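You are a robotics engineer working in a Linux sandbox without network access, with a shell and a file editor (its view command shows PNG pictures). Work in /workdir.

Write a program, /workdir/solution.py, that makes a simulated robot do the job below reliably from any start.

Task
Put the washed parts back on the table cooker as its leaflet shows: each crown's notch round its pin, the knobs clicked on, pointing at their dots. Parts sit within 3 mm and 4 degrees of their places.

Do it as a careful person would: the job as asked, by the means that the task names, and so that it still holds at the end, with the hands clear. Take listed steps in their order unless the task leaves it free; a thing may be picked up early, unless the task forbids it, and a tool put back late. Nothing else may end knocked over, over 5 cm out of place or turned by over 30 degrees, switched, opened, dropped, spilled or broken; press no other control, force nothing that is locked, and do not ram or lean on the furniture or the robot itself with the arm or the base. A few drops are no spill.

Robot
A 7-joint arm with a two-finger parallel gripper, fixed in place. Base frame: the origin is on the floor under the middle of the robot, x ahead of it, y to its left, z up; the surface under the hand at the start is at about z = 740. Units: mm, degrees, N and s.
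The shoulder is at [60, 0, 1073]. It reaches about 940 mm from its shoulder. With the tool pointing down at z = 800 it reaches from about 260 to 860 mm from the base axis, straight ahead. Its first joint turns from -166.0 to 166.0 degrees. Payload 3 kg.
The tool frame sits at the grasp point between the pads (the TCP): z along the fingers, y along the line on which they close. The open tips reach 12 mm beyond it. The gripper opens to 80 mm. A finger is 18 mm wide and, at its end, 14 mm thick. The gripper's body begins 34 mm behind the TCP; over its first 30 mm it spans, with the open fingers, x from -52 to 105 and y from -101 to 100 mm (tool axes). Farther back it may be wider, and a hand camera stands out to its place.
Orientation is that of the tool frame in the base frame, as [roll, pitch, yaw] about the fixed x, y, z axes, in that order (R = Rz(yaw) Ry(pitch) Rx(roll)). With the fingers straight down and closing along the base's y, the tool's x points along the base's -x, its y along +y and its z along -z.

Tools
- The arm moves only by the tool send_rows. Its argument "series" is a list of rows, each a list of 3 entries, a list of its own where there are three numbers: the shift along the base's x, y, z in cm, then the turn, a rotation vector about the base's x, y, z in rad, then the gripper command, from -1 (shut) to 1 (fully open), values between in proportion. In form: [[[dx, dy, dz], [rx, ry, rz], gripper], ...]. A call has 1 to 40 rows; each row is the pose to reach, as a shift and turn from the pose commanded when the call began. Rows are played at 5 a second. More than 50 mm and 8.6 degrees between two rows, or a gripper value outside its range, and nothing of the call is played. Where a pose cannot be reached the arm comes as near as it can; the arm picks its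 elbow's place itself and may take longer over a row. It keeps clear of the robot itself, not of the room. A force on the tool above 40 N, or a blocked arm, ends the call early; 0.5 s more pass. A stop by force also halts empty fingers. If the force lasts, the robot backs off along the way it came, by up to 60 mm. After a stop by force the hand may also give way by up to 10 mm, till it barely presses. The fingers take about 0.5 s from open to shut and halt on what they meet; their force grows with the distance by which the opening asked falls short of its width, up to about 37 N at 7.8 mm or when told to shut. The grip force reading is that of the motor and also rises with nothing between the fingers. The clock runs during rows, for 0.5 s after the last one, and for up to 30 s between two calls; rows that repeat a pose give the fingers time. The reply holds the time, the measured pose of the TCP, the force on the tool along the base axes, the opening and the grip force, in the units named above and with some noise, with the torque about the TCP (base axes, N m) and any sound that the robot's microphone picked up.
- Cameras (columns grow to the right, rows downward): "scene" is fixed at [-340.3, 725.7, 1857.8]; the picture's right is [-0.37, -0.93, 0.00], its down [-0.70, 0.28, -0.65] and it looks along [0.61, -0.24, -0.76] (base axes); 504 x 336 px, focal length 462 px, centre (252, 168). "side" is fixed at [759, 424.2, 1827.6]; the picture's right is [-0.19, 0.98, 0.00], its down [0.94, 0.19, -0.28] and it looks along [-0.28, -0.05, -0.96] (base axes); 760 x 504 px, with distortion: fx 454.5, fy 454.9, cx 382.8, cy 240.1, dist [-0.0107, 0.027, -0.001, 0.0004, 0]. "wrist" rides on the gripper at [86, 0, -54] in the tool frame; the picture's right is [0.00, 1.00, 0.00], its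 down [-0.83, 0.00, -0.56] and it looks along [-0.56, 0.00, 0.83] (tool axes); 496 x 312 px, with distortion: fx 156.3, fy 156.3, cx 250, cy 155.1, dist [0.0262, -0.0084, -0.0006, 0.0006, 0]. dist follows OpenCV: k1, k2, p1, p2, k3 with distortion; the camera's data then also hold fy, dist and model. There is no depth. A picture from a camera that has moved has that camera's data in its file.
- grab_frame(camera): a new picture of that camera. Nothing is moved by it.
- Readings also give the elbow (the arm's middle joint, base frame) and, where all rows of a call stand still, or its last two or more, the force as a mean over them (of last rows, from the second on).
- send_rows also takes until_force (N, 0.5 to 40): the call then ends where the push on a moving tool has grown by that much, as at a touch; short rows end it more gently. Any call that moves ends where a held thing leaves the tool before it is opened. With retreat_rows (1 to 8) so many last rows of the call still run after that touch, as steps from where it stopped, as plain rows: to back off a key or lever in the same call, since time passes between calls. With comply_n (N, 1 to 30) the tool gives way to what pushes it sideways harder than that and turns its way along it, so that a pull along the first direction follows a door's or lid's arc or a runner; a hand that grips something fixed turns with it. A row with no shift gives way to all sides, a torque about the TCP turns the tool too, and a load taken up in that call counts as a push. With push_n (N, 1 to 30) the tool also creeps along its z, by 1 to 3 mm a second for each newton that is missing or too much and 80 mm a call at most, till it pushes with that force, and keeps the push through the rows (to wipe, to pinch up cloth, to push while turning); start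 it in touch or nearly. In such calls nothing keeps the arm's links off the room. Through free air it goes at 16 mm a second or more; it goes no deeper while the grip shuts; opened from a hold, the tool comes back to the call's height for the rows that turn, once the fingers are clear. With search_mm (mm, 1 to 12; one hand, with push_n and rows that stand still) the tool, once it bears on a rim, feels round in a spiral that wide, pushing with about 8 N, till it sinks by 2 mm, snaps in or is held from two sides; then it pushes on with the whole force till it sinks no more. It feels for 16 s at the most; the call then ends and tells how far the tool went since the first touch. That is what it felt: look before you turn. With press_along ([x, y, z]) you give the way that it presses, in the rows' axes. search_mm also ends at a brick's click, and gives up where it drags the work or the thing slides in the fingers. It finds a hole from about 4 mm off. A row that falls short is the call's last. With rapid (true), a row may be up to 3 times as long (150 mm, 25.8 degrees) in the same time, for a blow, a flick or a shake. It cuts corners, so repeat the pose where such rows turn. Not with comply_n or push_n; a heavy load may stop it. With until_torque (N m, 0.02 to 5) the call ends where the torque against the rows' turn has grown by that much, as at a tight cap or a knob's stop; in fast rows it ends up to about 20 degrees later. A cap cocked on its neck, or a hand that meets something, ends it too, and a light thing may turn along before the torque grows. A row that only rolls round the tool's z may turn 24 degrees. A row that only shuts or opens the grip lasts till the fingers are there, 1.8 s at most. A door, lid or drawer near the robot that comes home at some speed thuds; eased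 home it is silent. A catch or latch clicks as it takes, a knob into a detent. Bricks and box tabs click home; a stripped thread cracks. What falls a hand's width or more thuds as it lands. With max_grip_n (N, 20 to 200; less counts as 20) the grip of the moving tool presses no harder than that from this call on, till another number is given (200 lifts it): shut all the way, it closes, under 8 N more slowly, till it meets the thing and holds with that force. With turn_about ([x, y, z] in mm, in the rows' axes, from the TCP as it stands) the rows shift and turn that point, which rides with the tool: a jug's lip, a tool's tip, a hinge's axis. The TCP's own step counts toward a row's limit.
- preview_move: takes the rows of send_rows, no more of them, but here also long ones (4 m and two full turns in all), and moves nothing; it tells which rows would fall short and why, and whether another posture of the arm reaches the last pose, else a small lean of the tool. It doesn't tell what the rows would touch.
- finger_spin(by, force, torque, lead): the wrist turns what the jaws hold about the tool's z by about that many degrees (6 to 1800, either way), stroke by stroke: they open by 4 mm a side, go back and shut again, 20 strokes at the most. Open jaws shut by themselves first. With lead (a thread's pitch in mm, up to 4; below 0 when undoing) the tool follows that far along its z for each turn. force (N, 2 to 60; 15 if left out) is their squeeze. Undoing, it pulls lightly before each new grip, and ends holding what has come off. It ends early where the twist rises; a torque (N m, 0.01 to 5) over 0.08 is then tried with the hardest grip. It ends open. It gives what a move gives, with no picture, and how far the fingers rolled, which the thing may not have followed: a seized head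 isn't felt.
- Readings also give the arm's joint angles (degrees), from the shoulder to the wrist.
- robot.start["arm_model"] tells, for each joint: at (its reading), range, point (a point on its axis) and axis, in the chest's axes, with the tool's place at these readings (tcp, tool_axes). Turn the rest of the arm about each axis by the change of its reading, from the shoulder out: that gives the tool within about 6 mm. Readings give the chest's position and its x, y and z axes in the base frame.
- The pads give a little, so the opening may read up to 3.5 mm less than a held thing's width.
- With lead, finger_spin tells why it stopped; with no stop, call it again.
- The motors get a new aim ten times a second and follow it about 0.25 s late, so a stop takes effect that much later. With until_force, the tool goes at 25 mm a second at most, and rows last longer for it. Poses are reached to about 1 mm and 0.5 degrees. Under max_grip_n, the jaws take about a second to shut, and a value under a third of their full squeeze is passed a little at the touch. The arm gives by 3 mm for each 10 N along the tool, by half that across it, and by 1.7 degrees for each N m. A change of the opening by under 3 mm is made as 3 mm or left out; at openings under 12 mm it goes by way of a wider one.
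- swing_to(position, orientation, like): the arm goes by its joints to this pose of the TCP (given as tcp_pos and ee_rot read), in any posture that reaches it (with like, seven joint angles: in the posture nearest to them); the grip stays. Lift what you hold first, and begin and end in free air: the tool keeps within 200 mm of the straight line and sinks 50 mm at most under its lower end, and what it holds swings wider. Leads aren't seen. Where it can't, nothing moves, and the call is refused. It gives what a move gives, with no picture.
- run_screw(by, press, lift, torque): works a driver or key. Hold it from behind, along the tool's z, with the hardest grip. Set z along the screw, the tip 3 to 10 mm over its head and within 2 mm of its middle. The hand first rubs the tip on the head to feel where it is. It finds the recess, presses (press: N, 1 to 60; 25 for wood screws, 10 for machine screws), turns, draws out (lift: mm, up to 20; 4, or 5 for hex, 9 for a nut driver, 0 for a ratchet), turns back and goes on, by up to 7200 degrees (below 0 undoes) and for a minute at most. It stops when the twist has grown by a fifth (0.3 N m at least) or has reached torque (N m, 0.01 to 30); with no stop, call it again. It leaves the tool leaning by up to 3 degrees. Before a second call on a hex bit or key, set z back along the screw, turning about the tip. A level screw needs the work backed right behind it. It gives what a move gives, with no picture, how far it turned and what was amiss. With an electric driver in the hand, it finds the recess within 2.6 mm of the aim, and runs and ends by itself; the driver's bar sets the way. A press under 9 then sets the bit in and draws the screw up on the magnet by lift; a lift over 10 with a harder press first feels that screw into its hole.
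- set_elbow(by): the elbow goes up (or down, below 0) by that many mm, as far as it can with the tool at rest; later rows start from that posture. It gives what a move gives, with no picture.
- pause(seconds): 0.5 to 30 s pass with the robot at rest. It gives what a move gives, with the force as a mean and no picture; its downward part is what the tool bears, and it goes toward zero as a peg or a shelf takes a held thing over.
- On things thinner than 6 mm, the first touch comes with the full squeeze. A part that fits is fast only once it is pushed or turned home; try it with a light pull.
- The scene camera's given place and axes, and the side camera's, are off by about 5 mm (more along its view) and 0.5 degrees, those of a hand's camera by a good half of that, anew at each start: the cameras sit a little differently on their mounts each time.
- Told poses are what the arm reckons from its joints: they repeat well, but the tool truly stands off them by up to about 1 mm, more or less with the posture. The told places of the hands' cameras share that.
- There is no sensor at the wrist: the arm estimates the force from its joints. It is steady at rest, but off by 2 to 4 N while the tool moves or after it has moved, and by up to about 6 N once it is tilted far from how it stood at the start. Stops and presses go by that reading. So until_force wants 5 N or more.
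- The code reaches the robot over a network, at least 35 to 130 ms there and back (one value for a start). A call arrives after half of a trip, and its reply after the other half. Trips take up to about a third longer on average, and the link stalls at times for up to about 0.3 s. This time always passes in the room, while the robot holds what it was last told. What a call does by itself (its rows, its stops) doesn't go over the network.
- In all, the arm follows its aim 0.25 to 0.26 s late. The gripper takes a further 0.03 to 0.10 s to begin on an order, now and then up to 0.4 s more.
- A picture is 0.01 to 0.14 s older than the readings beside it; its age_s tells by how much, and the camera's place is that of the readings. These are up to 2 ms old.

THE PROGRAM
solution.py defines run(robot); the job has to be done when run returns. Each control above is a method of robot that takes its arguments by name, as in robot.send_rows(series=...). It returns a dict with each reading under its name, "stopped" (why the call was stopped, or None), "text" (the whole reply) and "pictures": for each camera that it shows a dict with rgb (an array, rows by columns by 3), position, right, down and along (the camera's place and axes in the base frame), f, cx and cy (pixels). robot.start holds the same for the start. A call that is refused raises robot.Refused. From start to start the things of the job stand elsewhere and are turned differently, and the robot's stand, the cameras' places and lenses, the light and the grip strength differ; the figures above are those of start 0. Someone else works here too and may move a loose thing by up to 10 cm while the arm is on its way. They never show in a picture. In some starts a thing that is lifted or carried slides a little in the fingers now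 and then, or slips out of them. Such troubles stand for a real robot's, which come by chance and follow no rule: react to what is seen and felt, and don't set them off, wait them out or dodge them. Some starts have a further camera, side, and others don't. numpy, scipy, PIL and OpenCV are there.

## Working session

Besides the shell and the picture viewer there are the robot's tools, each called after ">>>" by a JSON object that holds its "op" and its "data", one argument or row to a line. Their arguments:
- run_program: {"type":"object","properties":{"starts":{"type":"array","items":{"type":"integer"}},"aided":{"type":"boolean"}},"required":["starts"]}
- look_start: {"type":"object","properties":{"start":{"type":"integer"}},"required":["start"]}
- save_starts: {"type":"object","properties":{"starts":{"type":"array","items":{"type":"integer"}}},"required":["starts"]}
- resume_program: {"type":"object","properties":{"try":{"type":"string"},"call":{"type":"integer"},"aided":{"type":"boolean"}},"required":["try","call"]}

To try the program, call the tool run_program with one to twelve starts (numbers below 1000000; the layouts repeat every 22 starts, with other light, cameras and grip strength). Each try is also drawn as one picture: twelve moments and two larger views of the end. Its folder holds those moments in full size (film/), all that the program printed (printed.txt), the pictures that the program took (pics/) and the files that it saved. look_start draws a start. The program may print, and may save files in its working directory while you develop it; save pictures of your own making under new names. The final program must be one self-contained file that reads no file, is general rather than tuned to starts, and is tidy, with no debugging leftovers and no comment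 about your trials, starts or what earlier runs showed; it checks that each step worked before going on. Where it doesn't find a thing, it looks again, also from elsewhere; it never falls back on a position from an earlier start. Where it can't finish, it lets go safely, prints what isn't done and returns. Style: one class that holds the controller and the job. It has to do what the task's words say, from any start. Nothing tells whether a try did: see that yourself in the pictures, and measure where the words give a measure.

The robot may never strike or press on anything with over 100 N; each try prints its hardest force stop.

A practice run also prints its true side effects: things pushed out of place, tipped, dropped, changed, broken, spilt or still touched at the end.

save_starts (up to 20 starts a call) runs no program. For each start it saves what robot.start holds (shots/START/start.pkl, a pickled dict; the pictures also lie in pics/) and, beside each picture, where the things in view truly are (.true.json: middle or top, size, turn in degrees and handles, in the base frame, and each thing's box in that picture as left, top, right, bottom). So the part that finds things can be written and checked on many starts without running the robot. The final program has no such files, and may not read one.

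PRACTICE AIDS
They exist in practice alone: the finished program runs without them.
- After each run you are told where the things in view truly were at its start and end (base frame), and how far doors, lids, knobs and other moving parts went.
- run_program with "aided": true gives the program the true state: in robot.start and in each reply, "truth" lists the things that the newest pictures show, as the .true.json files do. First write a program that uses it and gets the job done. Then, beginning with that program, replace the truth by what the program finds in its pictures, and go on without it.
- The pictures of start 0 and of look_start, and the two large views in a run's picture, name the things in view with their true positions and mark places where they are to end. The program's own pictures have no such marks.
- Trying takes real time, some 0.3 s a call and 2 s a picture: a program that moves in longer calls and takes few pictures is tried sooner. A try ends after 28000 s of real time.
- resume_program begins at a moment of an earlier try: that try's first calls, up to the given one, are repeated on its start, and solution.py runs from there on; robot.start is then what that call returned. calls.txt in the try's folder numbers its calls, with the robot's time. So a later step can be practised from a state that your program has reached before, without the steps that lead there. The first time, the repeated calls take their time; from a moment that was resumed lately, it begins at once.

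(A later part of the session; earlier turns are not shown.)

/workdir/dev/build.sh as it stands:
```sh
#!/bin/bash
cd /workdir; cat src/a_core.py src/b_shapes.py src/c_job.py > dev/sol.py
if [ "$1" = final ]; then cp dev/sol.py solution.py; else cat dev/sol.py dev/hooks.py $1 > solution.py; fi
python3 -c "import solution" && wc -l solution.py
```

```bash
cd /workdir; cat dev/hooks.py; cat dev/sum.sh; dev/build.sh
```

```text
# ---- development hooks
import pickle,time,traceback
np.set_printoptions(suppress=True,precision=2,linewidth=200)
class Dev(CookerJob):
    def __init__(s,r):
        super().__init__(r);s.log=[];s.fits=[];s.f=open('trace.txt','w');s.name='';s.t0=time.process_time()
    def say(s,*a): print('%5.0f'%s.reading['time_s'],*a,file=s.f,flush=True)
    def play(s,poses,**o):
        try: return super().play(poses,**o)
        finally:
            d=s.reading;r=d['stopped']
            if r or d.get('heard') or (o and s.held): s.say('  play',*o.values(),len(poses),'z %.1f want %.1f'%(s.tool[2,3],poses[-1][2,3]),'gap',d['finger_gap'],d.get('heard') or '',d.get('the tool went since the first touch') or '',(r or '').replace('the force on the tool changed by as much as was asked','TOUCH').split(';')[0][8:90])
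    def move(s,*goals,**o):
        try: return super().move(*goals,**o)
        except RuntimeError as e:
            if 'arrive' in str(e):
                g=goals[-1];s.say('  NOARRIVE want',g[:3,3].round(0),'head %.0f tilt %.0f'%(s.heading(g)-s.bearing(g),180-tilt_of(g)),'off',untwist(inverse(g)@s.tool).round(1),'q',s.reading['joint angles'],s.reading['text'][:600].replace('\n',' | '))
            raise
    def grip(s,o):
        r=super().grip(o)
        if o==0: s.say('  grip',o,r,s.reading['grip_force'])
        return r
    def look(s):
        g=s.robot.grab_frame;keep={}
        class R:
            def grab_frame(_,**k): keep['o']=g(**k);return keep['o']
        r=s.robot;s.robot=R()
        try: v=super().look()
        finally: s.robot=r
        c=dict(keep['o']['pictures']['wrist']);v.n=len(s.log)
        c.update(truth=keep['o'].get('truth'),gap=s.reading['finger_gap'],tcp=s.reading['tcp_pos'],rot=s.reading['ee_rot'],name=s.name,by=[f.name for f in traceback.extract_stack()[:-1] if f.name in CookerJob.__dict__],
                 cooker=s.cooker,mount=s.mount_error,poses=dict(s.poses),seated=list(s.seated),held=s.held and s.held.pose,t=s.reading['time_s'],q=s.reading['joint angles'])
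        s.log.append(c);return v
    def fit(s,shape,pose,views,screens,spread,axes=None):
        p,sc=super().fit(shape,pose,views,screens,spread,axes);by=traceback.extract_stack()[-2].name
        s.fits.append(dict(kind=shape.kind,r=getattr(shape,'radius',0),pose=p,score=sc,views=[getattr(v,'n',-1) for v in views],by=by))
        if by!='examine': s.say('  fit',by,shape.kind,s.fits[-1]['views'],untwist(inverse(pose)@p).round(1),'%.2f'%sc)
        return p,sc
    def examine(s,shape,pose,views,screens,askew=False):
        p,sc=super().examine(shape,pose,views,screens,askew)
        s.say('  examine',shape.kind,shape.radius,[getattr(v,'n',-1) for v in views],p[:3,3].round(1),'%.1f'%yaw_of(p),('ASKEW' if askew else '')+(' tilt %.0f'%tilt_of(p) if askew or tilt_of(p)>1 else ''),'%.2f'%sc);return p,sc
    def calibrate(s):
        super().calibrate();s.say('calib',untwist(s.mount_error),s.cooker[:3,3],'%.2f'%yaw_of(s.cooker))
    def check_hold(s,view):
        b=s.held.pose;super().check_hold(view)
        if s.held.pose is not b: s.say('  SLID',untwist(s.held.pose@inverse(b)).round(1))
    def pick(s,name,plan):
        g=plan.grasp
        pick=s.poses[name]@g.tool;put=plan.end@g.tool;th=s.things(but=name)
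        s.say(' plan %.1f head %.0f -> %.0f lean %.0f %.0f z %.0f w %.0f strain %.1f %.1f stoop %.1f %.1f out %.1f'%(plan.cost,s.heading(pick)-yaw_of(s.cooker),s.heading(put)-yaw_of(s.cooker),180-tilt_of(pick),180-tilt_of(put),g.tool[2,3],g.gaps[1]-4,s.strain(pick),s.strain(put),s.stoop(pick),s.stoop(put),s.bother(pick,g.opening,th)),
              'clear',np.array([clearance(h,t,th) for t in(pick,put) for h in(HAND,fingers_shape(round(g.opening)))]).round(0),'LAY %s tilt %.0f -> %.0f'%((inverse(s.cooker)@plan.end)[:2,3].round(0),tilt_of(s.poses[name]),tilt_of(plan.end)) if lowest(STEPS[name][0],plan.end)<780 else '','cpu %.0f'%(time.process_time()-s.t0))
        return super().pick(name,plan)
    def unwind(s):
        q=s.reading['joint angles'];super().unwind()
        if q!=s.reading['joint angles']: s.say('  UNWOUND',q,s.reading['joint angles'],s.reading['stopped'])
    def locate(s,name):
        p=super().locate(name);c=s.log[-1];T=c['truth'];T=(T['things'] if isinstance(T,dict) else T) or []
        m=middle_of(STEPS[name][0],p)[:3,3];T=sorted(T,key=lambda t:np.linalg.norm(t['centre']-m))[:1]
        s.say(' located',m.round(1),'yaw %.0f tilt %.0f'%(yaw_of(p),tilt_of(p)),[(t['name'],t['centre'],t['yaw'],t['tilt']) for t in T]);return p
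    def misfit(s,name,pose):
        m=super().misfit(name,pose);s.say('  misfit',m.round(1));return m
    def fit_part(s,name,*a):
        s.name=name;s.say('==',name,'cpu %.0f'%(time.process_time()-s.t0))
        try: return super().fit_part(name,*a)
        except Exception as e: s.say('!!',e);raise
    def inspect(s):
        s.name='inspect';s.say('== inspect');return super().inspect()
_notch=notch_of
def notch_of(*a):
    p,l=_notch(*a);DEV.say('  notch %.1f lead %.2f'%(yaw_of(p),l));return p,l
def run(robot):
    global DEV
    d=DEV=globals().get('X',Dev)(robot)
    try: d.run()
    finally:
        d.say('end cpu %.0f'%(time.process_time()-d.t0))
        pickle.dump(dict(log=d.log,fits=d.fits,cooker=d.cooker,mount=d.mount_error,poses=d.poses),open('log.pkl','wb'))
#!/bin/bash
cd /workdir; for r in runs/$1; do echo "#### $r"; grep -E 'FLIP|DROPP|RESULT|!!|NOARR|located| plan |UNWOUND|play.*(thud|blocked|left the)' $r/trace.txt | grep -v 'on purpose' | sed -E 's/strain/st/; s/located/loc/; s/burner //; s/cpu [0-9]*//; s/\.0([], )])/\1/g; s/ st 0 0 stoop 0 0 out 0//; s/ +/ /g' | cut -c1-170; done
1461 solution.py
```

>>> {"op": "run_program", "data": {
  "starts": [200,201,202,203,204,205,206,207,208,209,210,211]
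}}

```text
start 200: the program ran to its end; ended at 447 s after 229 calls; force stops 0; side effects: none; picture: runs/031_start200/film.png
truly, at the start (base frame, mm): large burner crown middle [183.0, 592.0, 752.0], turned 59.0 degrees; large burner cap middle [503.0, 307.0, 745.0], turned -107.0 degrees; pan support middle [283.0, 683.0, 762.0], turned -46.0 degrees; small burner crown middle [433.0, 372.0, 752.0], turned -92.0 degrees; small burner cap middle [271.0, 498.0, 745.0], turned -120.0 degrees; pan support middle [882.0, 339.0, 762.0], turned -72.0 degrees; coffee pot ring middle [718.0, 218.0, 746.0], turned 91.0 degrees; cooker knob middle [403.0, 453.0, 752.0], turned 41.0 degrees; cooker knob middle [569.0, 194.0, 752.0], turned -46.0 degrees; glass peg middle [168.0, 769.0, 801.0], turned 135.0 degrees; drain stopper middle [100.0, 709.0, 752.0], turned 135.0 degrees; glass peg middle [199.0, 800.0, 801.0], turned 135.0 degrees; glass peg middle [231.0, 832.0, 801.0], turned 135.0 degrees; divider middle [262.0, 863.0, 800.0], turned -45.0 degrees; peg block middle [231.0, 832.0, 753.0], turned -45.0 degrees; table cooker middle [577.0, 513.0, 780.0], turned -45.0 degrees
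truly, at the end (base frame, mm): large burner crown middle [518.0, 595.0, 815.0], turned -45.0 degrees; large burner cap middle [518.0, 596.0, 827.0], turned -106.0 degrees; pan support middle [518.0, 596.0, 824.0], turned -45.0 degrees; small burner crown middle [659.0, 454.0, 815.0], turned -45.0 degrees; small burner cap middle [659.0, 454.0, 827.0], turned -120.0 degrees; pan support middle [660.0, 453.0, 824.0], turned -45.0 degrees; coffee pot ring middle [659.0, 453.0, 846.0], turned 15.0 degrees; cooker knob middle [473.0, 473.0, 814.0], turned -45.0 degrees; cooker knob middle [537.0, 409.0, 814.0], turned -45.0 degrees; table cooker middle [577.0, 513.0, 780.0], turned -45.0 degrees; cooker leaflet middle [758.0, 749.0, 873.0], turned -44.0 degrees; glass peg middle [199.0, 800.0, 801.0], turned 135.0 degrees; glass peg middle [231.0, 832.0, 801.0], turned 135.0 degrees; glass peg middle [168.0, 769.0, 801.0], turned 135.0 degrees; divider middle [262.0, 863.0, 800.0], turned -45.0 degrees; divider middle [294.0, 895.0, 800.0], turned -45.0 degrees
All parts are in their places.

start 201: the program ran to its end; ended at 502 s after 236 calls; force stops 0; side effects: none; picture: runs/031_start201/film.png
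truly, at the start (base frame, mm): large burner crown middle [162.0, 565.0, 752.0], turned -43.0 degrees; large burner cap middle [452.0, 195.0, 745.0], turned 119.0 degrees; pan support middle [366.0, 688.0, 762.0], turned 161.0 degrees; small burner crown middle [376.0, 259.0, 752.0], turned 37.0 degrees; small burner cap middle [260.0, 353.0, 745.0], turned -19.0 degrees; pan support middle [819.0, 199.0, 762.0], turned -71.0 degrees; coffee pot ring middle [644.0, 36.0, 746.0], turned -41.0 degrees; cooker knob middle [369.0, 344.0, 752.0], turned 127.0 degrees; cooker knob middle [561.0, 141.0, 752.0], turned 136.0 degrees; table cooker middle [542.0, 407.0, 780.0], turned -45.0 degrees
truly, at the end (base frame, mm): large burner crown middle [483.0, 490.0, 815.0], turned -45.0 degrees; large burner cap middle [483.0, 490.0, 827.0], turned 119.0 degrees; pan support middle [483.0, 489.0, 824.0], turned 135.0 degrees; small burner crown middle [624.0, 348.0, 815.0], turned -45.0 degrees; small burner cap middle [624.0, 348.0, 827.0], turned -20.0 degrees; pan support middle [624.0, 348.0, 824.0], turned -45.0 degrees; coffee pot ring middle [624.0, 348.0, 846.0], turned -45.0 degrees; cooker knob middle [438.0, 367.0, 814.0], turned -45.0 degrees; cooker knob middle [501.0, 303.0, 814.0], turned -45.0 degrees; table cooker middle [542.0, 407.0, 780.0], turned -45.0 degrees; cooker leaflet middle [799.0, 574.0, 873.0], turned -43.0 degrees; glass peg middle [164.0, 694.0, 801.0], turned 135.0 degrees; glass peg middle [196.0, 726.0, 801.0], turned 135.0 degrees; glass peg middle [132.0, 663.0, 801.0], turned 135.0 degrees; divider middle [227.0, 757.0, 800.0], turned -45.0 degrees; divider middle [259.0, 789.0, 800.0], turned -45.0 degrees
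All parts are in their places.

start 202: the program ran to its end; ended at 627 s after 277 calls; force stops 0; side effects: none; picture: runs/031_start202/film.png
truly, at the start (base frame, mm): large burner crown middle [201.0, 555.0, 752.0], turned 174.0 degrees; large burner cap middle [491.0, 154.0, 745.0], turned -110.0 degrees; pan support middle [391.0, 667.0, 762.0], turned 47.0 degrees; small burner crown middle [377.0, 280.0, 752.0], turned -43.0 degrees; small burner cap middle [318.0, 546.0, 745.0], turned 62.0 degrees; pan support middle [776.0, 210.0, 762.0], turned -25.0 degrees; coffee pot ring middle [676.0, -3.0, 746.0], turned -34.0 degrees; cooker knob middle [336.0, 330.0, 752.0], turned -59.0 degrees; cooker knob middle [545.0, 88.0, 752.0], turned -145.0 degrees
truly, at the end (base frame, mm): large burner crown middle [480.0, 489.0, 815.0], turned -45.0 degrees; large burner cap middle [480.0, 489.0, 827.0], turned -111.0 degrees; pan support middle [482.0, 488.0, 824.0], turned 45.0 degrees; small burner crown middle [623.0, 348.0, 815.0], turned -45.0 degrees; small burner cap middle [623.0, 348.0, 827.0], turned 63.0 degrees; pan support middle [623.0, 347.0, 824.0], turned -45.0 degrees; coffee pot ring middle [623.0, 346.0, 846.0], turned 15.0 degrees; cooker knob middle [437.0, 366.0, 814.0], turned -45.0 degrees; cooker knob middle [501.0, 303.0, 814.0], turned -45.0 degrees; table cooker middle [540.0, 407.0, 780.0], turned -45.0 degrees; cooker leaflet middle [748.0, 624.0, 873.0], turned -45.0 degrees; glass peg middle [164.0, 694.0, 801.0], turned 135.0 degrees; glass peg middle [196.0, 726.0, 801.0], turned 135.0 degrees; glass peg middle [132.0, 663.0, 801.0], turned 135.0 degrees; divider middle [227.0, 757.0, 800.0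], turned -45.0 degrees; divider middle [259.0, 789.0, 800.0], turned -45.0 degrees
large cap: it slipped in the fingers
left pan support: it slipped in the fingers
right pan support: it slipped in the fingers
All parts are in their places.

start 203: the program ran to its end; ended at 373 s after 205 calls; force stops 0; side effects: none; picture: runs/031_start203/film.png
truly, at the start (base frame, mm): large burner crown middle [570.0, 204.0, 752.0], turned -163.0 degrees; large burner cap middle [570.0, -226.0, 745.0], turned -75.0 degrees; pan support middle [791.0, 184.0, 762.0], turned 21.0 degrees; small burner crown middle [576.0, -127.0, 752.0], turned -124.0 degrees; small burner cap middle [560.0, 33.0, 745.0], turned 10.0 degrees; pan support middle [741.0, -449.0, 762.0], turned -171.0 degrees; coffee pot ring middle [575.0, -425.0, 746.0], turned 12.0 degrees; cooker knob middle [575.0, -55.0, 752.0], turned -112.0 degrees; cooker knob middle [543.0, -308.0, 752.0], turned -43.0 degrees
truly, at the end (base frame, mm): large burner crown middle [787.0, -44.0, 815.0], turned -90.0 degrees; large burner cap middle [788.0, -44.0, 827.0], turned -75.0 degrees; pan support middle [788.0, -44.0, 824.0], turned 0.0 degrees; small burner crown middle [787.0, -245.0, 815.0], turned -90.0 degrees; small burner cap middle [788.0, -245.0, 827.0], turned 10.0 degrees; pan support middle [788.0, -245.0, 824.0], turned -180.0 degrees; coffee pot ring middle [787.0, -245.0, 846.0], turned -30.0 degrees; cooker knob middle [669.0, -100.0, 814.0], turned -90.0 degrees; cooker knob middle [669.0, -190.0, 814.0], turned -90.0 degrees; table cooker middle [771.0, -145.0, 780.0], turned -90.0 degrees; cooker leaflet middle [1041.0, -78.0, 873.0], turned -88.0 degrees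; glass peg middle [707.0, 325.0, 801.0], turned 90.0 degrees; glass peg middle [752.0, 325.0, 801.0], turned 90.0 degrees; glass peg middle [662.0, 325.0, 801.0], turned 90.0 degrees; divider middle [796.0, 325.0, 800.0], turned -90.0 degrees; divider middle [841.0, 325.0, 800.0], turned -90.0 degrees
All parts are in their places.

start 204: the program ran to its end; ended at 488 s after 240 calls; force stops 0; side effects: none; picture: runs/031_start204/film.png
truly, at the start (base frame, mm): large burner crown middle [214.0, 544.0, 752.0], turned 50.0 degrees; large burner cap middle [477.0, 250.0, 745.0], turned -10.0 degrees; pan support middle [388.0, 710.0, 762.0], turned -102.0 degrees; small burner crown middle [357.0, 393.0, 752.0], turned -68.0 degrees; small burner cap middle [241.0, 456.0, 745.0], turned 102.0 degrees; pan support middle [824.0, 225.0, 762.0], turned -85.0 degrees; coffee pot ring middle [690.0, 94.0, 746.0], turned -159.0 degrees; cooker knob middle [308.0, 517.0, 752.0], turned -155.0 degrees; cooker knob middle [577.0, 128.0, 752.0], turned -67.0 degrees; table cooker middle [577.0, 443.0, 780.0], turned -45.0 degrees
truly, at the end (base frame, mm): large burner crown middle [518.0, 525.0, 815.0], turned -44.0 degrees; large burner cap middle [518.0, 525.0, 827.0], turned -10.0 degrees; pan support middle [518.0, 525.0, 824.0], turned -135.0 degrees; small burner crown middle [659.0, 384.0, 815.0], turned -45.0 degrees; small burner cap middle [659.0, 383.0, 827.0], turned 101.0 degrees; pan support middle [659.0, 383.0, 824.0], turned -45.0 degrees; coffee pot ring middle [659.0, 383.0, 846.0], turned -165.0 degrees; cooker knob middle [473.0, 402.0, 814.0], turned -45.0 degrees; cooker knob middle [537.0, 339.0, 814.0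], turned -45.0 degrees; table cooker middle [577.0, 443.0, 780.0], turned -45.0 degrees; cooker leaflet middle [849.0, 555.0, 873.0], turned -38.0 degrees; glass peg middle [199.0, 730.0, 801.0], turned 135.0 degrees; glass peg middle [231.0, 762.0, 801.0], turned 135.0 degrees; glass peg middle [168.0, 698.0, 801.0], turned 135.0 degrees; divider middle [262.0, 792.0, 800.0], turned -45.0 degrees; divider middle [294.0, 824.0, 800.0], turned -45.0 degrees
All parts are in their places.

start 205: the program ran to its end; ended at 481 s after 245 calls; force stops 0; side effects: none; picture: runs/031_start205/film.png
truly, at the start (base frame, mm): large burner crown middle [304.0, 369.0, 752.0], turned 64.0 degrees; large burner cap middle [542.0, 109.0, 745.0], turned 90.0 degrees; pan support middle [462.0, 563.0, 762.0], turned 25.0 degrees; small burner crown middle [471.0, 177.0, 752.0], turned -97.0 degrees; small burner cap middle [372.0, 283.0, 745.0], turned -46.0 degrees; pan support middle [910.0, 125.0, 762.0], turned -29.0 degrees; coffee pot ring middle [739.0, 11.0, 746.0], turned 132.0 degrees; cooker knob middle [431.0, 257.0, 752.0], turned -138.0 degrees; cooker knob middle [617.0, 25.0, 752.0], turned -157.0 degrees; table cooker middle [648.0, 301.0, 780.0], turned -45.0 degrees
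truly, at the end (base frame, mm): large burner crown middle [589.0, 384.0, 815.0], turned -45.0 degrees; large burner cap middle [589.0, 384.0, 827.0], turned 90.0 degrees; pan support middle [589.0, 384.0, 824.0], turned 45.0 degrees; small burner crown middle [730.0, 242.0, 815.0], turned -45.0 degrees; small burner cap middle [731.0, 242.0, 827.0], turned -46.0 degrees; pan support middle [730.0, 242.0, 824.0], turned -45.0 degrees; coffee pot ring middle [730.0, 243.0, 846.0], turned -165.0 degrees; cooker knob middle [544.0, 261.0, 814.0], turned -45.0 degrees; cooker knob middle [607.0, 197.0, 814.0], turned -45.0 degrees; table cooker middle [648.0, 301.0, 780.0], turned -45.0 degrees; cooker leaflet middle [911.0, 436.0, 873.0], turned -47.0 degrees; glass peg middle [270.0, 588.0, 801.0], turned 135.0 degrees; glass peg middle [302.0, 620.0, 801.0], turned 135.0 degrees; glass peg middle [238.0, 556.0, 801.0], turned 135.0 degrees; divider middle [333.0, 651.0, 800.0], turned -45.0 degrees; divider middle [365.0, 683.0, 800.0], turned -45.0 degrees
small crown: it isn't where it was
Not done: small cap

start 206: the program ran to its end; ended at 430 s after 223 calls; force stops 0; side effects: none; picture: runs/031_start206/film.png
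truly, at the start (base frame, mm): large burner crown middle [284.0, 612.0, 752.0], turned 20.0 degrees; large burner cap middle [549.0, 260.0, 745.0], turned 146.0 degrees; pan support middle [416.0, 717.0, 762.0], turned -138.0 degrees; small burner crown middle [457.0, 319.0, 752.0], turned -148.0 degrees; small burner cap middle [306.0, 423.0, 745.0], turned -81.0 degrees; pan support middle [872.0, 295.0, 762.0], turned -9.0 degrees; coffee pot ring middle [723.0, 183.0, 746.0], turned -48.0 degrees; cooker knob middle [377.0, 464.0, 752.0], turned 157.0 degrees; cooker knob middle [598.0, 144.0, 752.0], turned -5.0 degrees; glass peg middle [203.0, 733.0, 801.0], turned 135.0 degrees; drain stopper middle [136.0, 673.0, 752.0], turned 135.0 degrees; glass peg middle [235.0, 765.0, 801.0], turned 135.0 degrees; table cooker middle [612.0, 478.0, 780.0], turned -45.0 degrees; glass peg middle [267.0, 797.0, 801.0], turned 135.0 degrees; peg block middle [267.0, 797.0, 753.0], turned -45.0 degrees
truly, at the end (base frame, mm): large burner crown middle [553.0, 561.0, 815.0], turned -45.0 degrees; large burner cap middle [553.0, 561.0, 827.0], turned 146.0 degrees; pan support middle [553.0, 561.0, 824.0], turned -135.0 degrees; small burner crown middle [695.0, 419.0, 815.0], turned -45.0 degrees; small burner cap middle [695.0, 419.0, 827.0], turned -80.0 degrees; pan support middle [695.0, 419.0, 824.0], turned -45.0 degrees; coffee pot ring middle [695.0, 418.0, 846.0], turned -105.0 degrees; cooker knob middle [508.0, 438.0, 814.0], turned -45.0 degrees; cooker knob middle [572.0, 374.0, 814.0], turned -45.0 degrees; table cooker middle [612.0, 478.0, 780.0], turned -45.0 degrees; cooker leaflet middle [832.0, 675.0, 873.0], turned -40.0 degrees; glass peg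 middle [235.0, 765.0, 801.0], turned 135.0 degrees; glass peg middle [267.0, 797.0, 801.0], turned 135.0 degrees; glass peg middle [203.0, 733.0, 801.0], turned 135.0 degrees; divider middle [298.0, 828.0, 800.0], turned -45.0 degrees; divider middle [329.0, 860.0, 800.0], turned -45.0 degrees
left knob: it isn't where it was
All parts are in their places.

start 207: the program ran to its end; ended at 442 s after 232 calls; force stops 0; side effects: none; picture: runs/031_start207/film.png
truly, at the start (base frame, mm): large burner crown middle [347.0, 523.0, 752.0], turned 154.0 degrees; large burner cap middle [521.0, 199.0, 745.0], turned -66.0 degrees; pan support middle [427.0, 652.0, 762.0], turned -37.0 degrees; small burner crown middle [482.0, 273.0, 752.0], turned 39.0 degrees; small burner cap middle [302.0, 386.0, 745.0], turned 84.0 degrees; pan support middle [825.0, 194.0, 762.0], turned 53.0 degrees; coffee pot ring middle [709.0, 81.0, 746.0], turned -21.0 degrees; cooker knob middle [413.0, 352.0, 752.0], turned 37.0 degrees; cooker knob middle [574.0, 142.0, 752.0], turned -35.0 degrees; table cooker middle [612.0, 407.0, 780.0], turned -45.0 degrees
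truly, at the end (base frame, mm): large burner crown middle [553.0, 489.0, 815.0], turned -45.0 degrees; large burner cap middle [554.0, 489.0, 827.0], turned -66.0 degrees; pan support middle [554.0, 490.0, 824.0], turned -45.0 degrees; small burner crown middle [695.0, 348.0, 815.0], turned -45.0 degrees; small burner cap middle [695.0, 348.0, 827.0], turned 84.0 degrees; pan support middle [695.0, 348.0, 824.0], turned 45.0 degrees; coffee pot ring middle [695.0, 348.0, 846.0], turned -45.0 degrees; cooker knob middle [508.0, 367.0, 814.0], turned -44.0 degrees; cooker knob middle [572.0, 303.0, 814.0], turned -45.0 degrees; table cooker middle [612.0, 407.0, 780.0], turned -45.0 degrees; cooker leaflet middle [820.0, 569.0, 873.0], turned -49.0 degrees; glass peg middle [235.0, 694.0, 801.0], turned 135.0 degrees; glass peg middle [267.0, 726.0, 801.0], turned 135.0 degrees; glass peg middle [203.0, 663.0, 801.0], turned 135.0 degrees; divider middle [298.0, 757.0, 800.0], turned -45.0 degrees; divider middle [329.0, 789.0, 800.0], turned -45.0 degrees
All parts are in their places.

start 208: the program ran to its end; ended at 405 s after 213 calls; force stops 0; side effects: none; picture: runs/031_start208/film.png
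truly, at the start (base frame, mm): large burner crown middle [232.0, 526.0, 752.0], turned -69.0 degrees; large burner cap middle [535.0, 198.0, 745.0], turned 101.0 degrees; pan support middle [457.0, 693.0, 762.0], turned 146.0 degrees; small burner crown middle [481.0, 279.0, 752.0], turned -120.0 degrees; small burner cap middle [302.0, 422.0, 745.0], turned -59.0 degrees; pan support middle [865.0, 247.0, 762.0], turned 134.0 degrees; coffee pot ring middle [710.0, 101.0, 746.0], turned -143.0 degrees; cooker knob middle [404.0, 318.0, 752.0], turned -37.0 degrees; cooker knob middle [615.0, 155.0, 752.0], turned 8.0 degrees; drain stopper middle [136.0, 602.0, 752.0], turned 135.0 degrees; glass peg middle [203.0, 663.0, 801.0], turned 135.0 degrees; peg tip middle [72.0, 666.0, 750.0], turned 135.0 degrees
truly, at the end (base frame, mm): large burner crown middle [553.0, 490.0, 815.0], turned -45.0 degrees; large burner cap middle [553.0, 490.0, 827.0], turned 101.0 degrees; pan support middle [553.0, 489.0, 824.0], turned 135.0 degrees; small burner crown middle [695.0, 348.0, 815.0], turned -45.0 degrees; small burner cap middle [695.0, 348.0, 827.0], turned -59.0 degrees; pan support middle [695.0, 347.0, 824.0], turned 135.0 degrees; coffee pot ring middle [694.0, 348.0, 846.0], turned -165.0 degrees; cooker knob middle [508.0, 367.0, 814.0], turned -45.0 degrees; cooker knob middle [572.0, 303.0, 814.0], turned -45.0 degrees; table cooker middle [612.0, 407.0, 780.0], turned -45.0 degrees; cooker leaflet middle [871.0, 515.0, 873.0], turned -46.0 degrees; glass peg middle [235.0, 694.0, 801.0], turned 135.0 degrees; glass peg middle [267.0, 726.0, 801.0], turned 135.0 degrees; glass peg middle [203.0, 663.0, 801.0], turned 135.0 degrees; divider middle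 [298.0, 757.0, 800.0], turned -45.0 degrees; divider middle [329.0, 789.0, 800.0], turned -45.0 degrees
All parts are in their places.

start 209: the program ran to its end; ended at 430 s after 223 calls; force stops 0; side effects: none; picture: runs/031_start209/film.png
truly, at the start (base frame, mm): large burner crown middle [244.0, 429.0, 752.0], turned 30.0 degrees; large burner cap middle [433.0, 249.0, 745.0], turned 135.0 degrees; pan support middle [304.0, 617.0, 762.0], turned -38.0 degrees; small burner crown middle [371.0, 305.0, 752.0], turned 133.0 degrees; small burner cap middle [161.0, 553.0, 745.0], turned -119.0 degrees; pan support middle [800.0, 211.0, 762.0], turned 136.0 degrees; coffee pot ring middle [682.0, 77.0, 746.0], turned 52.0 degrees; cooker knob middle [300.0, 330.0, 752.0], turned -73.0 degrees; cooker knob middle [534.0, 114.0, 752.0], turned 26.0 degrees; table cooker middle [542.0, 407.0, 780.0], turned -45.0 degrees
truly, at the end (base frame, mm): large burner crown middle [482.0, 490.0, 815.0], turned -46.0 degrees; large burner cap middle [482.0, 490.0, 827.0], turned 133.0 degrees; pan support middle [482.0, 489.0, 824.0], turned -45.0 degrees; small burner crown middle [624.0, 348.0, 815.0], turned -45.0 degrees; small burner cap middle [624.0, 348.0, 827.0], turned -119.0 degrees; pan support middle [624.0, 348.0, 824.0], turned 135.0 degrees; coffee pot ring middle [623.0, 348.0, 846.0], turned 15.0 degrees; cooker knob middle [438.0, 367.0, 814.0], turned -45.0 degrees; cooker knob middle [501.0, 303.0, 814.0], turned -45.0 degrees; table cooker middle [542.0, 407.0, 780.0], turned -45.0 degrees; cooker leaflet middle [734.0, 585.0, 873.0], turned -42.0 degrees; glass peg middle [164.0, 694.0, 801.0], turned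 135.0 degrees; glass peg middle [196.0, 726.0, 801.0], turned 135.0 degrees; glass peg middle [132.0, 663.0, 801.0], turned 135.0 degrees; divider middle [227.0, 757.0, 800.0], turned -45.0 degrees; divider middle [259.0, 789.0, 800.0], turned -45.0 degrees
large cap: it slipped in the fingers
All parts are in their places.

start 210: the program ran to its end; ended at 440 s after 229 calls; force stops 0; side effects: none; picture: runs/031_start210/film.png
truly, at the start (base frame, mm): large burner crown middle [254.0, 640.0, 752.0], turned 48.0 degrees; large burner cap middle [525.0, 236.0, 745.0], turned -49.0 degrees; pan support middle [400.0, 704.0, 762.0], turned 20.0 degrees; small burner crown middle [444.0, 307.0, 752.0], turned -56.0 degrees; small burner cap middle [280.0, 449.0, 745.0], turned 172.0 degrees; pan support middle [788.0, 224.0, 762.0], turned -52.0 degrees; coffee pot ring middle [703.0, 91.0, 746.0], turned 126.0 degrees; cooker knob middle [313.0, 518.0, 752.0], turned -70.0 degrees; cooker knob middle [648.0, 167.0, 752.0], turned -47.0 degrees; glass peg middle [168.0, 698.0, 801.0], turned 135.0 degrees; drain stopper middle [100.0, 638.0, 752.0], turned 135.0 degrees; glass peg middle [199.0, 730.0, 801.0], turned 135.0 degrees; glass peg middle [231.0, 762.0, 801.0], turned 135.0 degrees
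truly, at the end (base frame, mm): large burner crown middle [518.0, 525.0, 815.0], turned -45.0 degrees; large burner cap middle [518.0, 525.0, 827.0], turned -50.0 degrees; pan support middle [518.0, 525.0, 824.0], turned 45.0 degrees; small burner crown middle [660.0, 383.0, 815.0], turned -45.0 degrees; small burner cap middle [660.0, 384.0, 827.0], turned 171.0 degrees; pan support middle [659.0, 383.0, 824.0], turned -45.0 degrees; coffee pot ring middle [659.0, 383.0, 846.0], turned -165.0 degrees; cooker knob middle [473.0, 402.0, 814.0], turned -45.0 degrees; cooker knob middle [537.0, 339.0, 814.0], turned -46.0 degrees; table cooker middle [577.0, 443.0, 780.0], turned -45.0 degrees; cooker leaflet middle [871.0, 568.0, 873.0], turned -44.0 degrees; glass peg middle [199.0, 730.0, 801.0], turned 135.0 degrees; glass peg middle [231.0, 762.0, 801.0], turned 135.0 degrees; glass peg middle [168.0, 698.0, 801.0], turned 135.0 degrees; divider middle [262.0, 792.0, 800.0], turned -45.0 degrees; divider middle [294.0, 824.0, 800.0], turned -45.0 degrees
left knob: it isn't where it was
All parts are in their places.

start 211: the program ran to its end; ended at 473 s after 244 calls; force stops 0; side effects: none; picture: runs/031_start211/film.png
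truly, at the start (base frame, mm): large burner crown middle [203.0, 553.0, 752.0], turned 24.0 degrees; large burner cap middle [349.0, 151.0, 745.0], turned 145.0 degrees; pan support middle [327.0, 728.0, 762.0], turned -142.0 degrees; small burner crown middle [283.0, 258.0, 752.0], turned -74.0 degrees; small burner cap middle [146.0, 360.0, 745.0], turned -84.0 degrees; pan support middle [706.0, 221.0, 762.0], turned 47.0 degrees; coffee pot ring middle [538.0, 24.0, 746.0], turned 10.0 degrees; cooker knob middle [225.0, 322.0, 752.0], turned -73.0 degrees; cooker knob middle [455.0, 108.0, 752.0], turned -76.0 degrees; table cooker middle [436.0, 372.0, 780.0], turned -45.0 degrees; glass peg middle [26.0, 627.0, 801.0], turned 135.0 degrees; glass peg middle [58.0, 659.0, 801.0], turned 135.0 degrees; glass peg middle [90.0, 691.0, 801.0], turned 135.0 degrees; drain stopper middle [-41.0, 567.0, 752.0], turned 135.0 degrees; divider middle [121.0, 722.0, 800.0], turned -45.0 degrees
truly, at the end (base frame, mm): large burner crown middle [376.0, 454.0, 815.0], turned -44.0 degrees; large burner cap middle [376.0, 454.0, 827.0], turned 144.0 degrees; pan support middle [376.0, 454.0, 824.0], turned -135.0 degrees; small burner crown middle [518.0, 313.0, 815.0], turned -45.0 degrees; small burner cap middle [518.0, 313.0, 827.0], turned -84.0 degrees; pan support middle [518.0, 313.0, 824.0], turned 45.0 degrees; coffee pot ring middle [518.0, 312.0, 846.0], turned 74.0 degrees; cooker knob middle [332.0, 332.0, 814.0], turned -45.0 degrees; cooker knob middle [395.0, 268.0, 814.0], turned -45.0 degrees; table cooker middle [436.0, 372.0, 780.0], turned -45.0 degrees; cooker leaflet middle [618.0, 566.0, 873.0], turned -49.0 degrees; glass peg middle [58.0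, 659.0, 801.0], turned 135.0 degrees; glass peg middle [90.0, 691.0, 801.0], turned 135.0 degrees; glass peg middle [26.0, 627.0, 801.0], turned 135.0 degrees; divider middle [121.0, 722.0, 800.0], turned -45.0 degrees; divider middle [153.0, 754.0, 800.0], turned -45.0 degrees
All parts are in their places.
```

```bash
cd /workdir; ls runs/031_start205; tail -30 runs/031_start205/trace.txt; dev/sum.sh '031_start202'
```

```text
calls.txt
film
film.png
log.pkl
pics
printed.txt
solution.py
trace.txt
  450   fit check_hold knob [79] [-0.   0.   0.1  0.   0.  -0. ] 0.79
  450   fit check_cooker cooker [79] [-0.  -0.6 -0.   0.  -0.  -0.1] 0.53
  452   play 8 10 z 836.7 want 819.0 gap 11.8   in row 4: TOUCH
  459   play 8 4 [0, 0, -1] 2 z 827.6 want 836.7 gap 11.8  [-0.8, -0.5, 0.3] in row 2: it sank and bears again, or is held from two sides
  460   fit check_hold knob [80] [-0.  -0.  -0.1  0.   0.  -0. ] 0.80
  460   misfit [1.3 2.  0.1 0.1]
  462   play 25 9 z 826.2 want 814.0 gap 11.8 snap  in row 8: TOUCH
  465 == inspect
  476   fit sits cap [81, 82, 83] [-0.7  0.5 -0.   0.   0.  -0. ] 0.52
  476   fit sits cap [81, 82, 83] [-0.3  0.   0.1  0.5  2.4 -0. ] 0.55
  476   misfit [ 0.9 -0.   0.   0. ]
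  476   fit sits cap [81, 82, 83] [ 1.2 -0.  -0.  -0.  -0.  -0. ] 0.41
  476   fit sits cap [81, 82, 83] [ 2.6 -2.8  5.4  4.3 -3.9 -0. ] 0.53
  476   misfit [4.7 5.4 5.8 0. ]
  476   fit sits support [81, 82, 83] [-0.7  0.4 -0.  -0.  -0.   0.4] 0.70
  476   fit sits support [81, 82, 83] [-0.1  0.2 -0.7  0.1 -0.  -0.1] 0.75
  476   misfit [ 0.8 -0.   0.   0.4]
  476   fit sits support [81, 82, 83] [ 0.3  0.1 -0.  -0.   0.  -0.1] 0.70
  476   fit sits support [81, 82, 83] [-0.1  0.1 -0.8  0.   0.1  0.1] 0.74
  476   misfit [ 0.3 -0.   0.   0.1]
  476   fit sits ring [81, 82, 83] [-0.3  0.5 -0.  -0.  -0.   0.2] 0.67
  476   fit sits ring [81, 82, 83] [ 0.1  0.3 -0.5 -0.  -0.2 -0. ] 0.70
  476   misfit [ 0.6 -0.   0.   0.2]
  476   fit sits knob [81, 82, 83] [ 0.2 -0.4 -0.  -0.  -0.   1.4] 0.71
  476   fit sits knob [81, 82, 83] [-0.3  0.1 -1.2 -0.2 -0.7 -1.7] 0.83
  476   misfit [ 0.4 -1.2  0.7  0.3]
  476   fit sits knob [81, 82, 83] [-0.2 -0.2 -0.  -0.   0.  -1.4] 0.78
  476   fit sits knob [81, 82, 83] [-0.1 -0.  -0.9  0.1  0.7  0.3] 0.84
  476   misfit [ 0.3 -0.   0.   1.4]
  481 end cpu 65
#### runs/031_start202
 68 loc [202.1 555.5 753. ] yaw 174 tilt 0 []
 68 plan 12.7 head 142 -> 283 lean 10 10 z 22 w 60 st 0 1.2 stoop 0 0 out 6.7 clear [25. 25. 25. 7.] 
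 120 loc [378.6 280.2 753. ] yaw -43 tilt 0 []
 120 plan 3.4 head 92 -> 90 lean 10 10 z 22 w 46 st 0 0 stoop 0 0 out 2.7 clear [14. 4. 25. 7.] 
 151 loc [492.4 154.6 745.8] yaw 0 tilt 0 []
 151 plan 0.1 head 105 -> 105 lean 0 0 z 13 w 60 st 0 0 stoop 0.1 0 out 0 clear [24. 12. 25. 9.] 
 167 play 20 z 850.3 want 860.9 gap 0 in row 4: the held thing left the tool
 167 !! it slipped in the fingers
 204 loc [495.2 152.1 745.8] yaw 0 tilt 0 []
 204 plan 0.1 head 120 -> 120 lean 0 0 z 13 w 60 st 0 0 stoop 0.1 0 out 0 clear [23. 25. 25. 9.] 
 245 loc [319.2 545.8 745.8] yaw 0 tilt 0 []
 245 plan 2.7 head 195 -> 195 lean 10 10 z 14 w 46 st 0 0 stoop 0.2 0 out 1.8 clear [10. 21. 25. 9.] 
 278 loc [392.2 666.5 762.5] yaw 47 tilt 0 []
 278 plan 0 head 137 -> 135 lean 0 0 z 44 w 6 clear [16. 24. 25. 6.] 
 294 play 17 z 907.5 want 872.7 gap 0 in row 7: the held thing left the tool
 294 !! it slipped in the fingers
 345 loc [386.8 636.5 762.5] yaw 54 tilt 0 []
 345 plan 0.1 head 144 -> 135 lean 0 0 z 44 w 6 clear [16. 7. 25. 6.] 
 396 loc [777.2 210.1 762.5] yaw 65 tilt 0 []
 396 plan 0.1 head 65 -> 45 lean 0 0 z 44 w 6 clear [16. 25. 25. 12.] 
 411 play 18 z 872.1 want 871.9 gap 0 in row 4: the held thing left the tool
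 411 !! it slipped in the fingers
 461 loc [770.4 208.6 762.5] yaw 63 tilt 0 []
 461 plan 0.1 head 63 -> 45 lean 0 0 z 44 w 6 clear [16. 25. 25. 12.] 
 509 loc [677.2 -2.9 746.8] yaw 26 tilt 0 []
 509 plan 0.4 head 41 -> 90 lean 0 0 z 14 w 27.1 clear [25. 25. 25. 10.] 
 546 loc [337.1 330. 752.5] yaw -59 tilt 0 []
 546 plan 0.2 head 76 -> 90 lean 0 0 z 22 w 12.1 clear [14. 25. 24. 10.] 
 582 loc [546.3 87.5 752.5] yaw -142 tilt 0 []
 582 plan 0.6 head -7 -> 90 lean 0 0 z 22 w 12 clear [18. 25. 24. 10.] 
```

View /workdir/runs/031_start205/film.png

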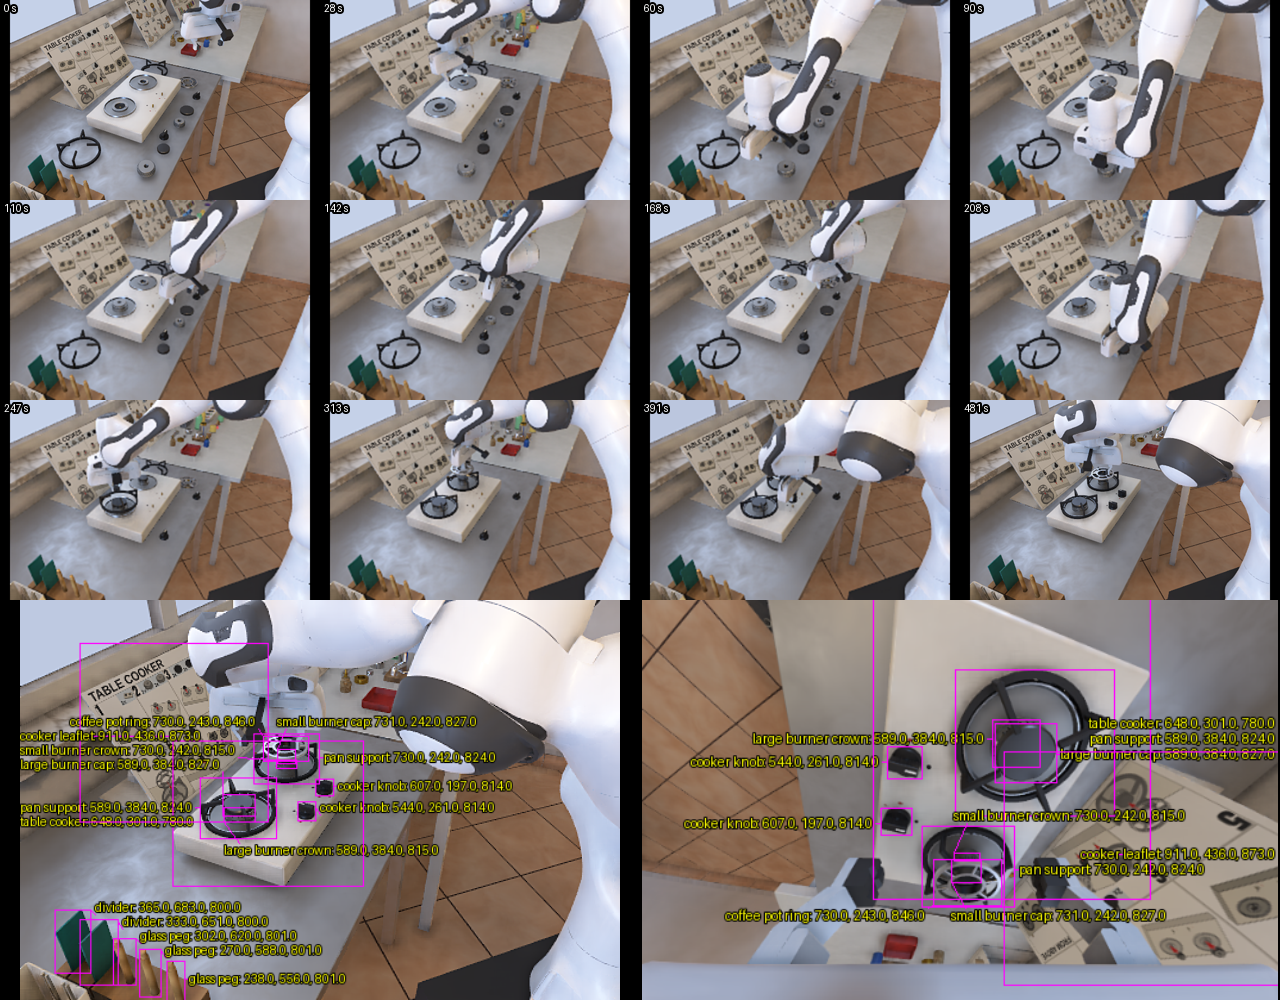

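```bash
cd /workdir; df -h . | tail -1; du -sh runs shots v; grep -h calib runs/031_*/trace.txt; for r in runs/031_*; do echo $r $(grep -c SLID $r/trace.txt) $(grep -c ' plan ' $r/trace.txt) $(grep -c NOARR $r/trace.txt) $(tail -1 $r/trace.txt); done; grep -h SLID runs/031_*/trace.txt
```

```text
/dev/vda        252G  7.5G   74G  10% /
6.0G	runs
68M	shots
26M	v
   27 calib [ 3.38  0.21 -0.57  0.01  0.01 -0.07] [589.16 523.71 802.04] -45.03
   30 calib [ 1.65  0.45  0.99 -0.25 -0.21  0.34] [552.04 419.43 803.43] -45.54
   29 calib [ 1.84 -4.74  0.86  0.23 -0.06  0.16] [554.19 418.66 802.82] -45.08
   28 calib [-1.47  2.07 -2.4   0.32  0.22 -0.22] [ 785.78 -144.78  802.54] -89.84
   28 calib [ 0.58  2.81  0.33 -0.4  -0.15  0.16] [587.41 454.22 802.83] -45.20
   28 calib [ 3.83 -1.11 -4.19 -0.09 -0.2   0.09] [660.67 313.38 803.39] -44.98
   27 calib [ 1.59  1.64 -0.71  0.04 -0.19 -0.01] [624.98 489.4  802.34] -45.05
   27 calib [-1.05  0.57 -0.08  0.15  0.08 -0.11] [625.84 418.08 803.88] -44.95
   30 calib [ 0.01  2.32 -0.69 -0.14  0.09  0.19] [622.76 418.17 802.76] -45.03
   28 calib [ 0.53 -2.22 -3.37 -0.14  0.15  0.23] [552.52 420.33 803.65] -45.38
   29 calib [ 1.61 -0.74  2.54 -0.12 -0.28 -0.06] [588.43 453.24 802.18] -45.21
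   28 calib [ 2.92  0.74 -0.08  0.12  0.29 -0.21] [446.3  383.23 803.16] -45.16
runs/031_start200 0 11 0 447 end cpu 62
runs/031_start201 1 10 0 502 end cpu 92
runs/031_start202 4 12 0 627 end cpu 148
runs/031_start203 2 9 0 373 end cpu 44
runs/031_start204 0 10 0 488 end cpu 76
runs/031_start205 0 12 0 481 end cpu 65
runs/031_start206 1 11 0 430 end cpu 56
runs/031_start207 0 11 0 442 end cpu 61
runs/031_start208 0 10 0 405 end cpu 46
runs/031_start209 3 10 0 430 end cpu 62
runs/031_start210 0 11 0 440 end cpu 51
runs/031_start211 0 12 0 473 end cpu 66
  477   SLID [ 0.2  0.   2.3  0.   0.  -0. ]
  138   SLID [-1.1  0.   6.5  0.1 -0.1 -0.4]
  378   SLID [-0.3 -0.   0.9 -0.   0.4  0. ]
  574   SLID [-0.  -0.   2.1 -0.  -0.   0. ]
  602   SLID [ 0.  -0.   2.5 -0.  -0.   0. ]
   81   SLID [ 0.1 -0.   4.4 -0.  -1.8 -0. ]
  223   SLID [-0.1 -0.  -0.4 -0.   3.6 -0. ]
  406   SLID [ 0.   0.   7.5 -0.  -0.  -0. ]
  116   SLID [ 0.1  0.   2.6  0.  -0.2  0.2]
  342   SLID [ 1.  -0.   0.6 -0.  -0.1 -2.6]
  375   SLID [-0.3 -0.   3.8  0.  -0.   0. ]
```

```bash
cd /workdir; for r in runs/031_*; do echo "## $r"; awk '/==/{n=$3" "$4} /fit sits/{s=s" "$NF} /misfit/{m=$0} /==/{if(s!="")print "   ",prev,s; s=""; prev=n} END{print "   ",prev,s}' $r/trace.txt | tr '\n' ';' ; echo; done
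```

```text
## runs/031_start200
    large crown  0.50 0.55;    small crown  0.51 0.52;    large cap  0.54 0.56;    small cap  0.58 0.61;    left pan  0.68 0.68;    right pan  0.69 0.70;    coffee pot  0.62 0.62;    inspect   0.48 0.48 0.59 0.55 0.71 0.72 0.73 0.74 0.58 0.59 0.68 0.70 0.74 0.77;
## runs/031_start201
    large crown  0.42 0.46;    small crown  0.46 0.48;    large cap  0.50 0.51;    small cap  0.61 0.63;    left pan  0.64 0.64;    right pan  0.68 0.69;    coffee pot  0.61 0.60;    inspect   0.42 0.43 0.44 0.52 0.58 0.59 0.61 0.65 0.52 0.55 0.65 0.68 0.63 0.70;
## runs/031_start202
    large crown  0.42 0.47;    small crown  0.45 0.48;    large cap  0.45 0.41;    small cap  0.53 0.56;    left pan  0.62 0.64;    right pan  0.70 0.70;    coffee pot  0.56 0.56;    inspect   0.43 0.44 0.45 0.51 0.64 0.65 0.64 0.65 0.52 0.53 0.61 0.65 0.63 0.67;
## runs/031_start203
    large crown  0.65 0.70;    small crown  0.59 0.62;    large cap  0.59 0.62;    small cap  0.63 0.65;    left pan  0.72 0.74;    right pan  0.72 0.72;    coffee pot  0.76 0.78;    inspect   0.56 0.56 0.61 0.62 0.73 0.74 0.79 0.80 0.72 0.72 0.84 0.84 0.87 0.88;
## runs/031_start204
    large crown  0.62 0.62;    small crown  0.49 0.53;    large cap  0.58 0.59;    small cap  0.62 0.64;    left pan  0.72 0.72;    right pan  0.72 0.73;    coffee pot  0.65 0.66;    inspect   0.50 0.50 0.56 0.55 0.70 0.70 0.72 0.73 0.61 0.61 0.75 0.75 0.76 0.79;
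## runs/031_start205
    large crown  0.65 0.68;    small crown  0.62 0.63;    large cap  0.61 0.64;    small cap  0.62 0.64;    left pan  0.73 0.74;    right pan  0.74 0.75;    coffee pot  0.72 0.73;    inspect   0.52 0.55 0.41 0.53 0.70 0.75 0.70 0.74 0.67 0.70 0.71 0.83 0.78 0.84;
## runs/031_start206
    large crown  0.57 0.67;    small crown  0.61 0.62;    large cap  0.53 0.58;    small cap  0.61 0.62;    left pan  0.73 0.74;    right pan  0.76 0.77;    coffee pot  0.70 0.73;    inspect   0.56 0.56 0.55 0.57 0.74 0.75 0.81 0.82 0.71 0.71 0.80 0.81 0.85 0.86;
## runs/031_start207
    large crown  0.59 0.65;    small crown  0.51 0.57;    large cap  0.59 0.61;    small cap  0.67 0.69;    left pan  0.70 0.72;    right pan  0.69 0.70;    coffee pot  0.73 0.73;    inspect   0.56 0.56 0.60 0.51 0.72 0.73 0.75 0.76 0.70 0.70 0.81 0.80 0.85 0.85;
## runs/031_start208
    large crown  0.59 0.69;    small crown  0.58 0.63;    large cap  0.62 0.63;    small cap  0.60 0.62;    left pan  0.72 0.72;    right pan  0.74 0.74;    coffee pot  0.74 0.75;    inspect   0.56 0.56 0.56 0.61 0.72 0.72 0.78 0.78 0.69 0.72 0.84 0.85 0.87 0.87;
## runs/031_start209
    large crown  0.54 0.62;    small crown  0.58 0.59;    large cap  0.49 0.49;    small cap  0.60 0.60;    left pan  0.64 0.67;    right pan  0.70 0.72;    coffee pot  0.70 0.70;    inspect   0.48 0.49 0.46 0.49 0.64 0.65 0.68 0.70 0.66 0.68 0.74 0.76 0.81 0.83;
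## runs/031_start210
    large crown  0.63 0.64;    small crown  0.53 0.59;    large cap  0.61 0.65;    small cap  0.61 0.61;    left pan  0.72 0.73;    right pan  0.74 0.75;    coffee pot  0.71 0.72;    inspect   0.51 0.51 0.52 0.54 0.71 0.72 0.74 0.74 0.66 0.67 0.78 0.77 0.82 0.81;
## runs/031_start211
    large crown  0.63 0.64;    small crown  0.52 0.55;    large cap  0.51 0.54;    small cap  0.64 0.66;    left pan  0.70 0.72;    right pan  0.71 0.73;    coffee pot  0.63 0.71;    inspect   0.46 0.47 0.59 0.55 0.71 0.71 0.70 0.73 0.66 0.68 0.69 0.77 0.79 0.85;
```

```bash
cd /workdir; cp -r src src_v3; awk 'length>120{print FILENAME":"FNR": "length": "$0}' src/*.py; python3 -m pyflakes dev/sol.py 2>&1 | head; python3 -m pycodestyle --version 2>&1 | head -1
```

```text
src/a_core.py:351: 128:                     votes += cv2.filter2D(sure * wave(turns * way), -1, share * rim * wave(turns * np.angle(spoke)) / rim.sum(),
src/a_core.py:364: 122:     """Each pixel's distance from the nearest edge across each of 16 directions: any, then one that brightens that way."""
src/a_core.py:405: 129:         maps = [np.array([near - 0.7 * cv2.blur(near, (25, 25)) for near in np.exp(-(each / width) ** 2)]) for each in distances]
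src/a_core.py:412: 121:     return [twist(step) for k, step in enumerate(steps) if np.all(np.linalg.norm(steps[:k, :3] - step[:3], axis=1) > 12)]
src/b_shapes.py:93: 127:                      for half, across, along in ((9, (0, 14), (-6, 12)), (10, (4, 21), (-16, -6)), (11, (8, 27), (-35, -16)))])
src/b_shapes.py:165: 122:     return SimpleNamespace(tool=tool, opening=min(width + play, 80), gaps=(max(width - shrinks, 2), width + 4), cost=cost)
src/c_job.py:85: 127:             slope = np.arcsin(wrist[..., 2:] / stretch) - np.arccos(np.minimum((stretch + 47600 / stretch) / 785.6, 1)) - 0.211
src/c_job.py:232: 123:         """Whether a part could lie at a pose: touching the table or a thing, not sunk into one, and not by the leaflet."""
src/c_job.py:235: 134:         mistaken = any(abs(other.radius - shape.radius) < 15 and apart(middle_of(other, at), middle) < 10 for other, at in others[1:])
src/c_job.py:236: 128:         mistaken |= tilt_of(pose) > 90 and any(apart(self.table @ frame(x), self.on_table(middle)) < 12 for x in COOKER.burners)
src/c_job.py:238: 127:         return not mistaken and abs(gap) < slack and distance(LEAFLET.solids, (inverse(self.cooker) @ middle)[None, :3, 3]) > 0
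src/c_job.py:247: 122:             if len(found) < 4 and all(apart(pose, other) > 15 for _, other in others) and self.could_lie(name, pose, 2.5):
src/c_job.py:255: 123:         """The best match for a part near a guess: in its place, level in each of its rests, or askew and either way up."""
src/c_job.py:258: 122:         over_cooker = distance(COOKER.solids, (inverse(self.cooker) @ raised(self.on_table(middle), 30))[None, :3, 3]) < 0
src/c_job.py:264: 134:         found += [(pose, score - LEVEL_BONUS) for pose, score in (self.examine(shape, start, views, others, True) for start in askew)]
src/c_job.py:268: 124:         """The likeliest poses near a spot for a part that may lie in any attitude, on top of something or leaning on it."""
src/c_job.py:435: 127:                 cost += self.strain(self.way(*(at_height(tool, self.safe_height) for tool in (pick, put)), 60, load)).max() / 4
src/c_job.py:465: 126:             return grasp.cost + self.strain(tool) + self.stoop(tool) + self.bother(tool, grasp.opening, self.things(but=name))
src/c_job.py:495: 125:                 best = self.plan(name, start, ends, turned, best, tilt / 10 + 8 * (tilt > 90) + abs(wrap(heading, 180)) / 45)
src/c_job.py:499: 127:         return self.plan(name, start, np.vstack([corner @ turns for corner in corners]) @ set_down(shape, start), grasps, best)
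src/c_job.py:734: 122:         if self.insist("cooker", self.prepare, tries=3) and all(self.insist(name, self.fit_part, name) for name in STEPS):
python3.13: No module named pyflakes
python3.13: No module named pycodestyle
```

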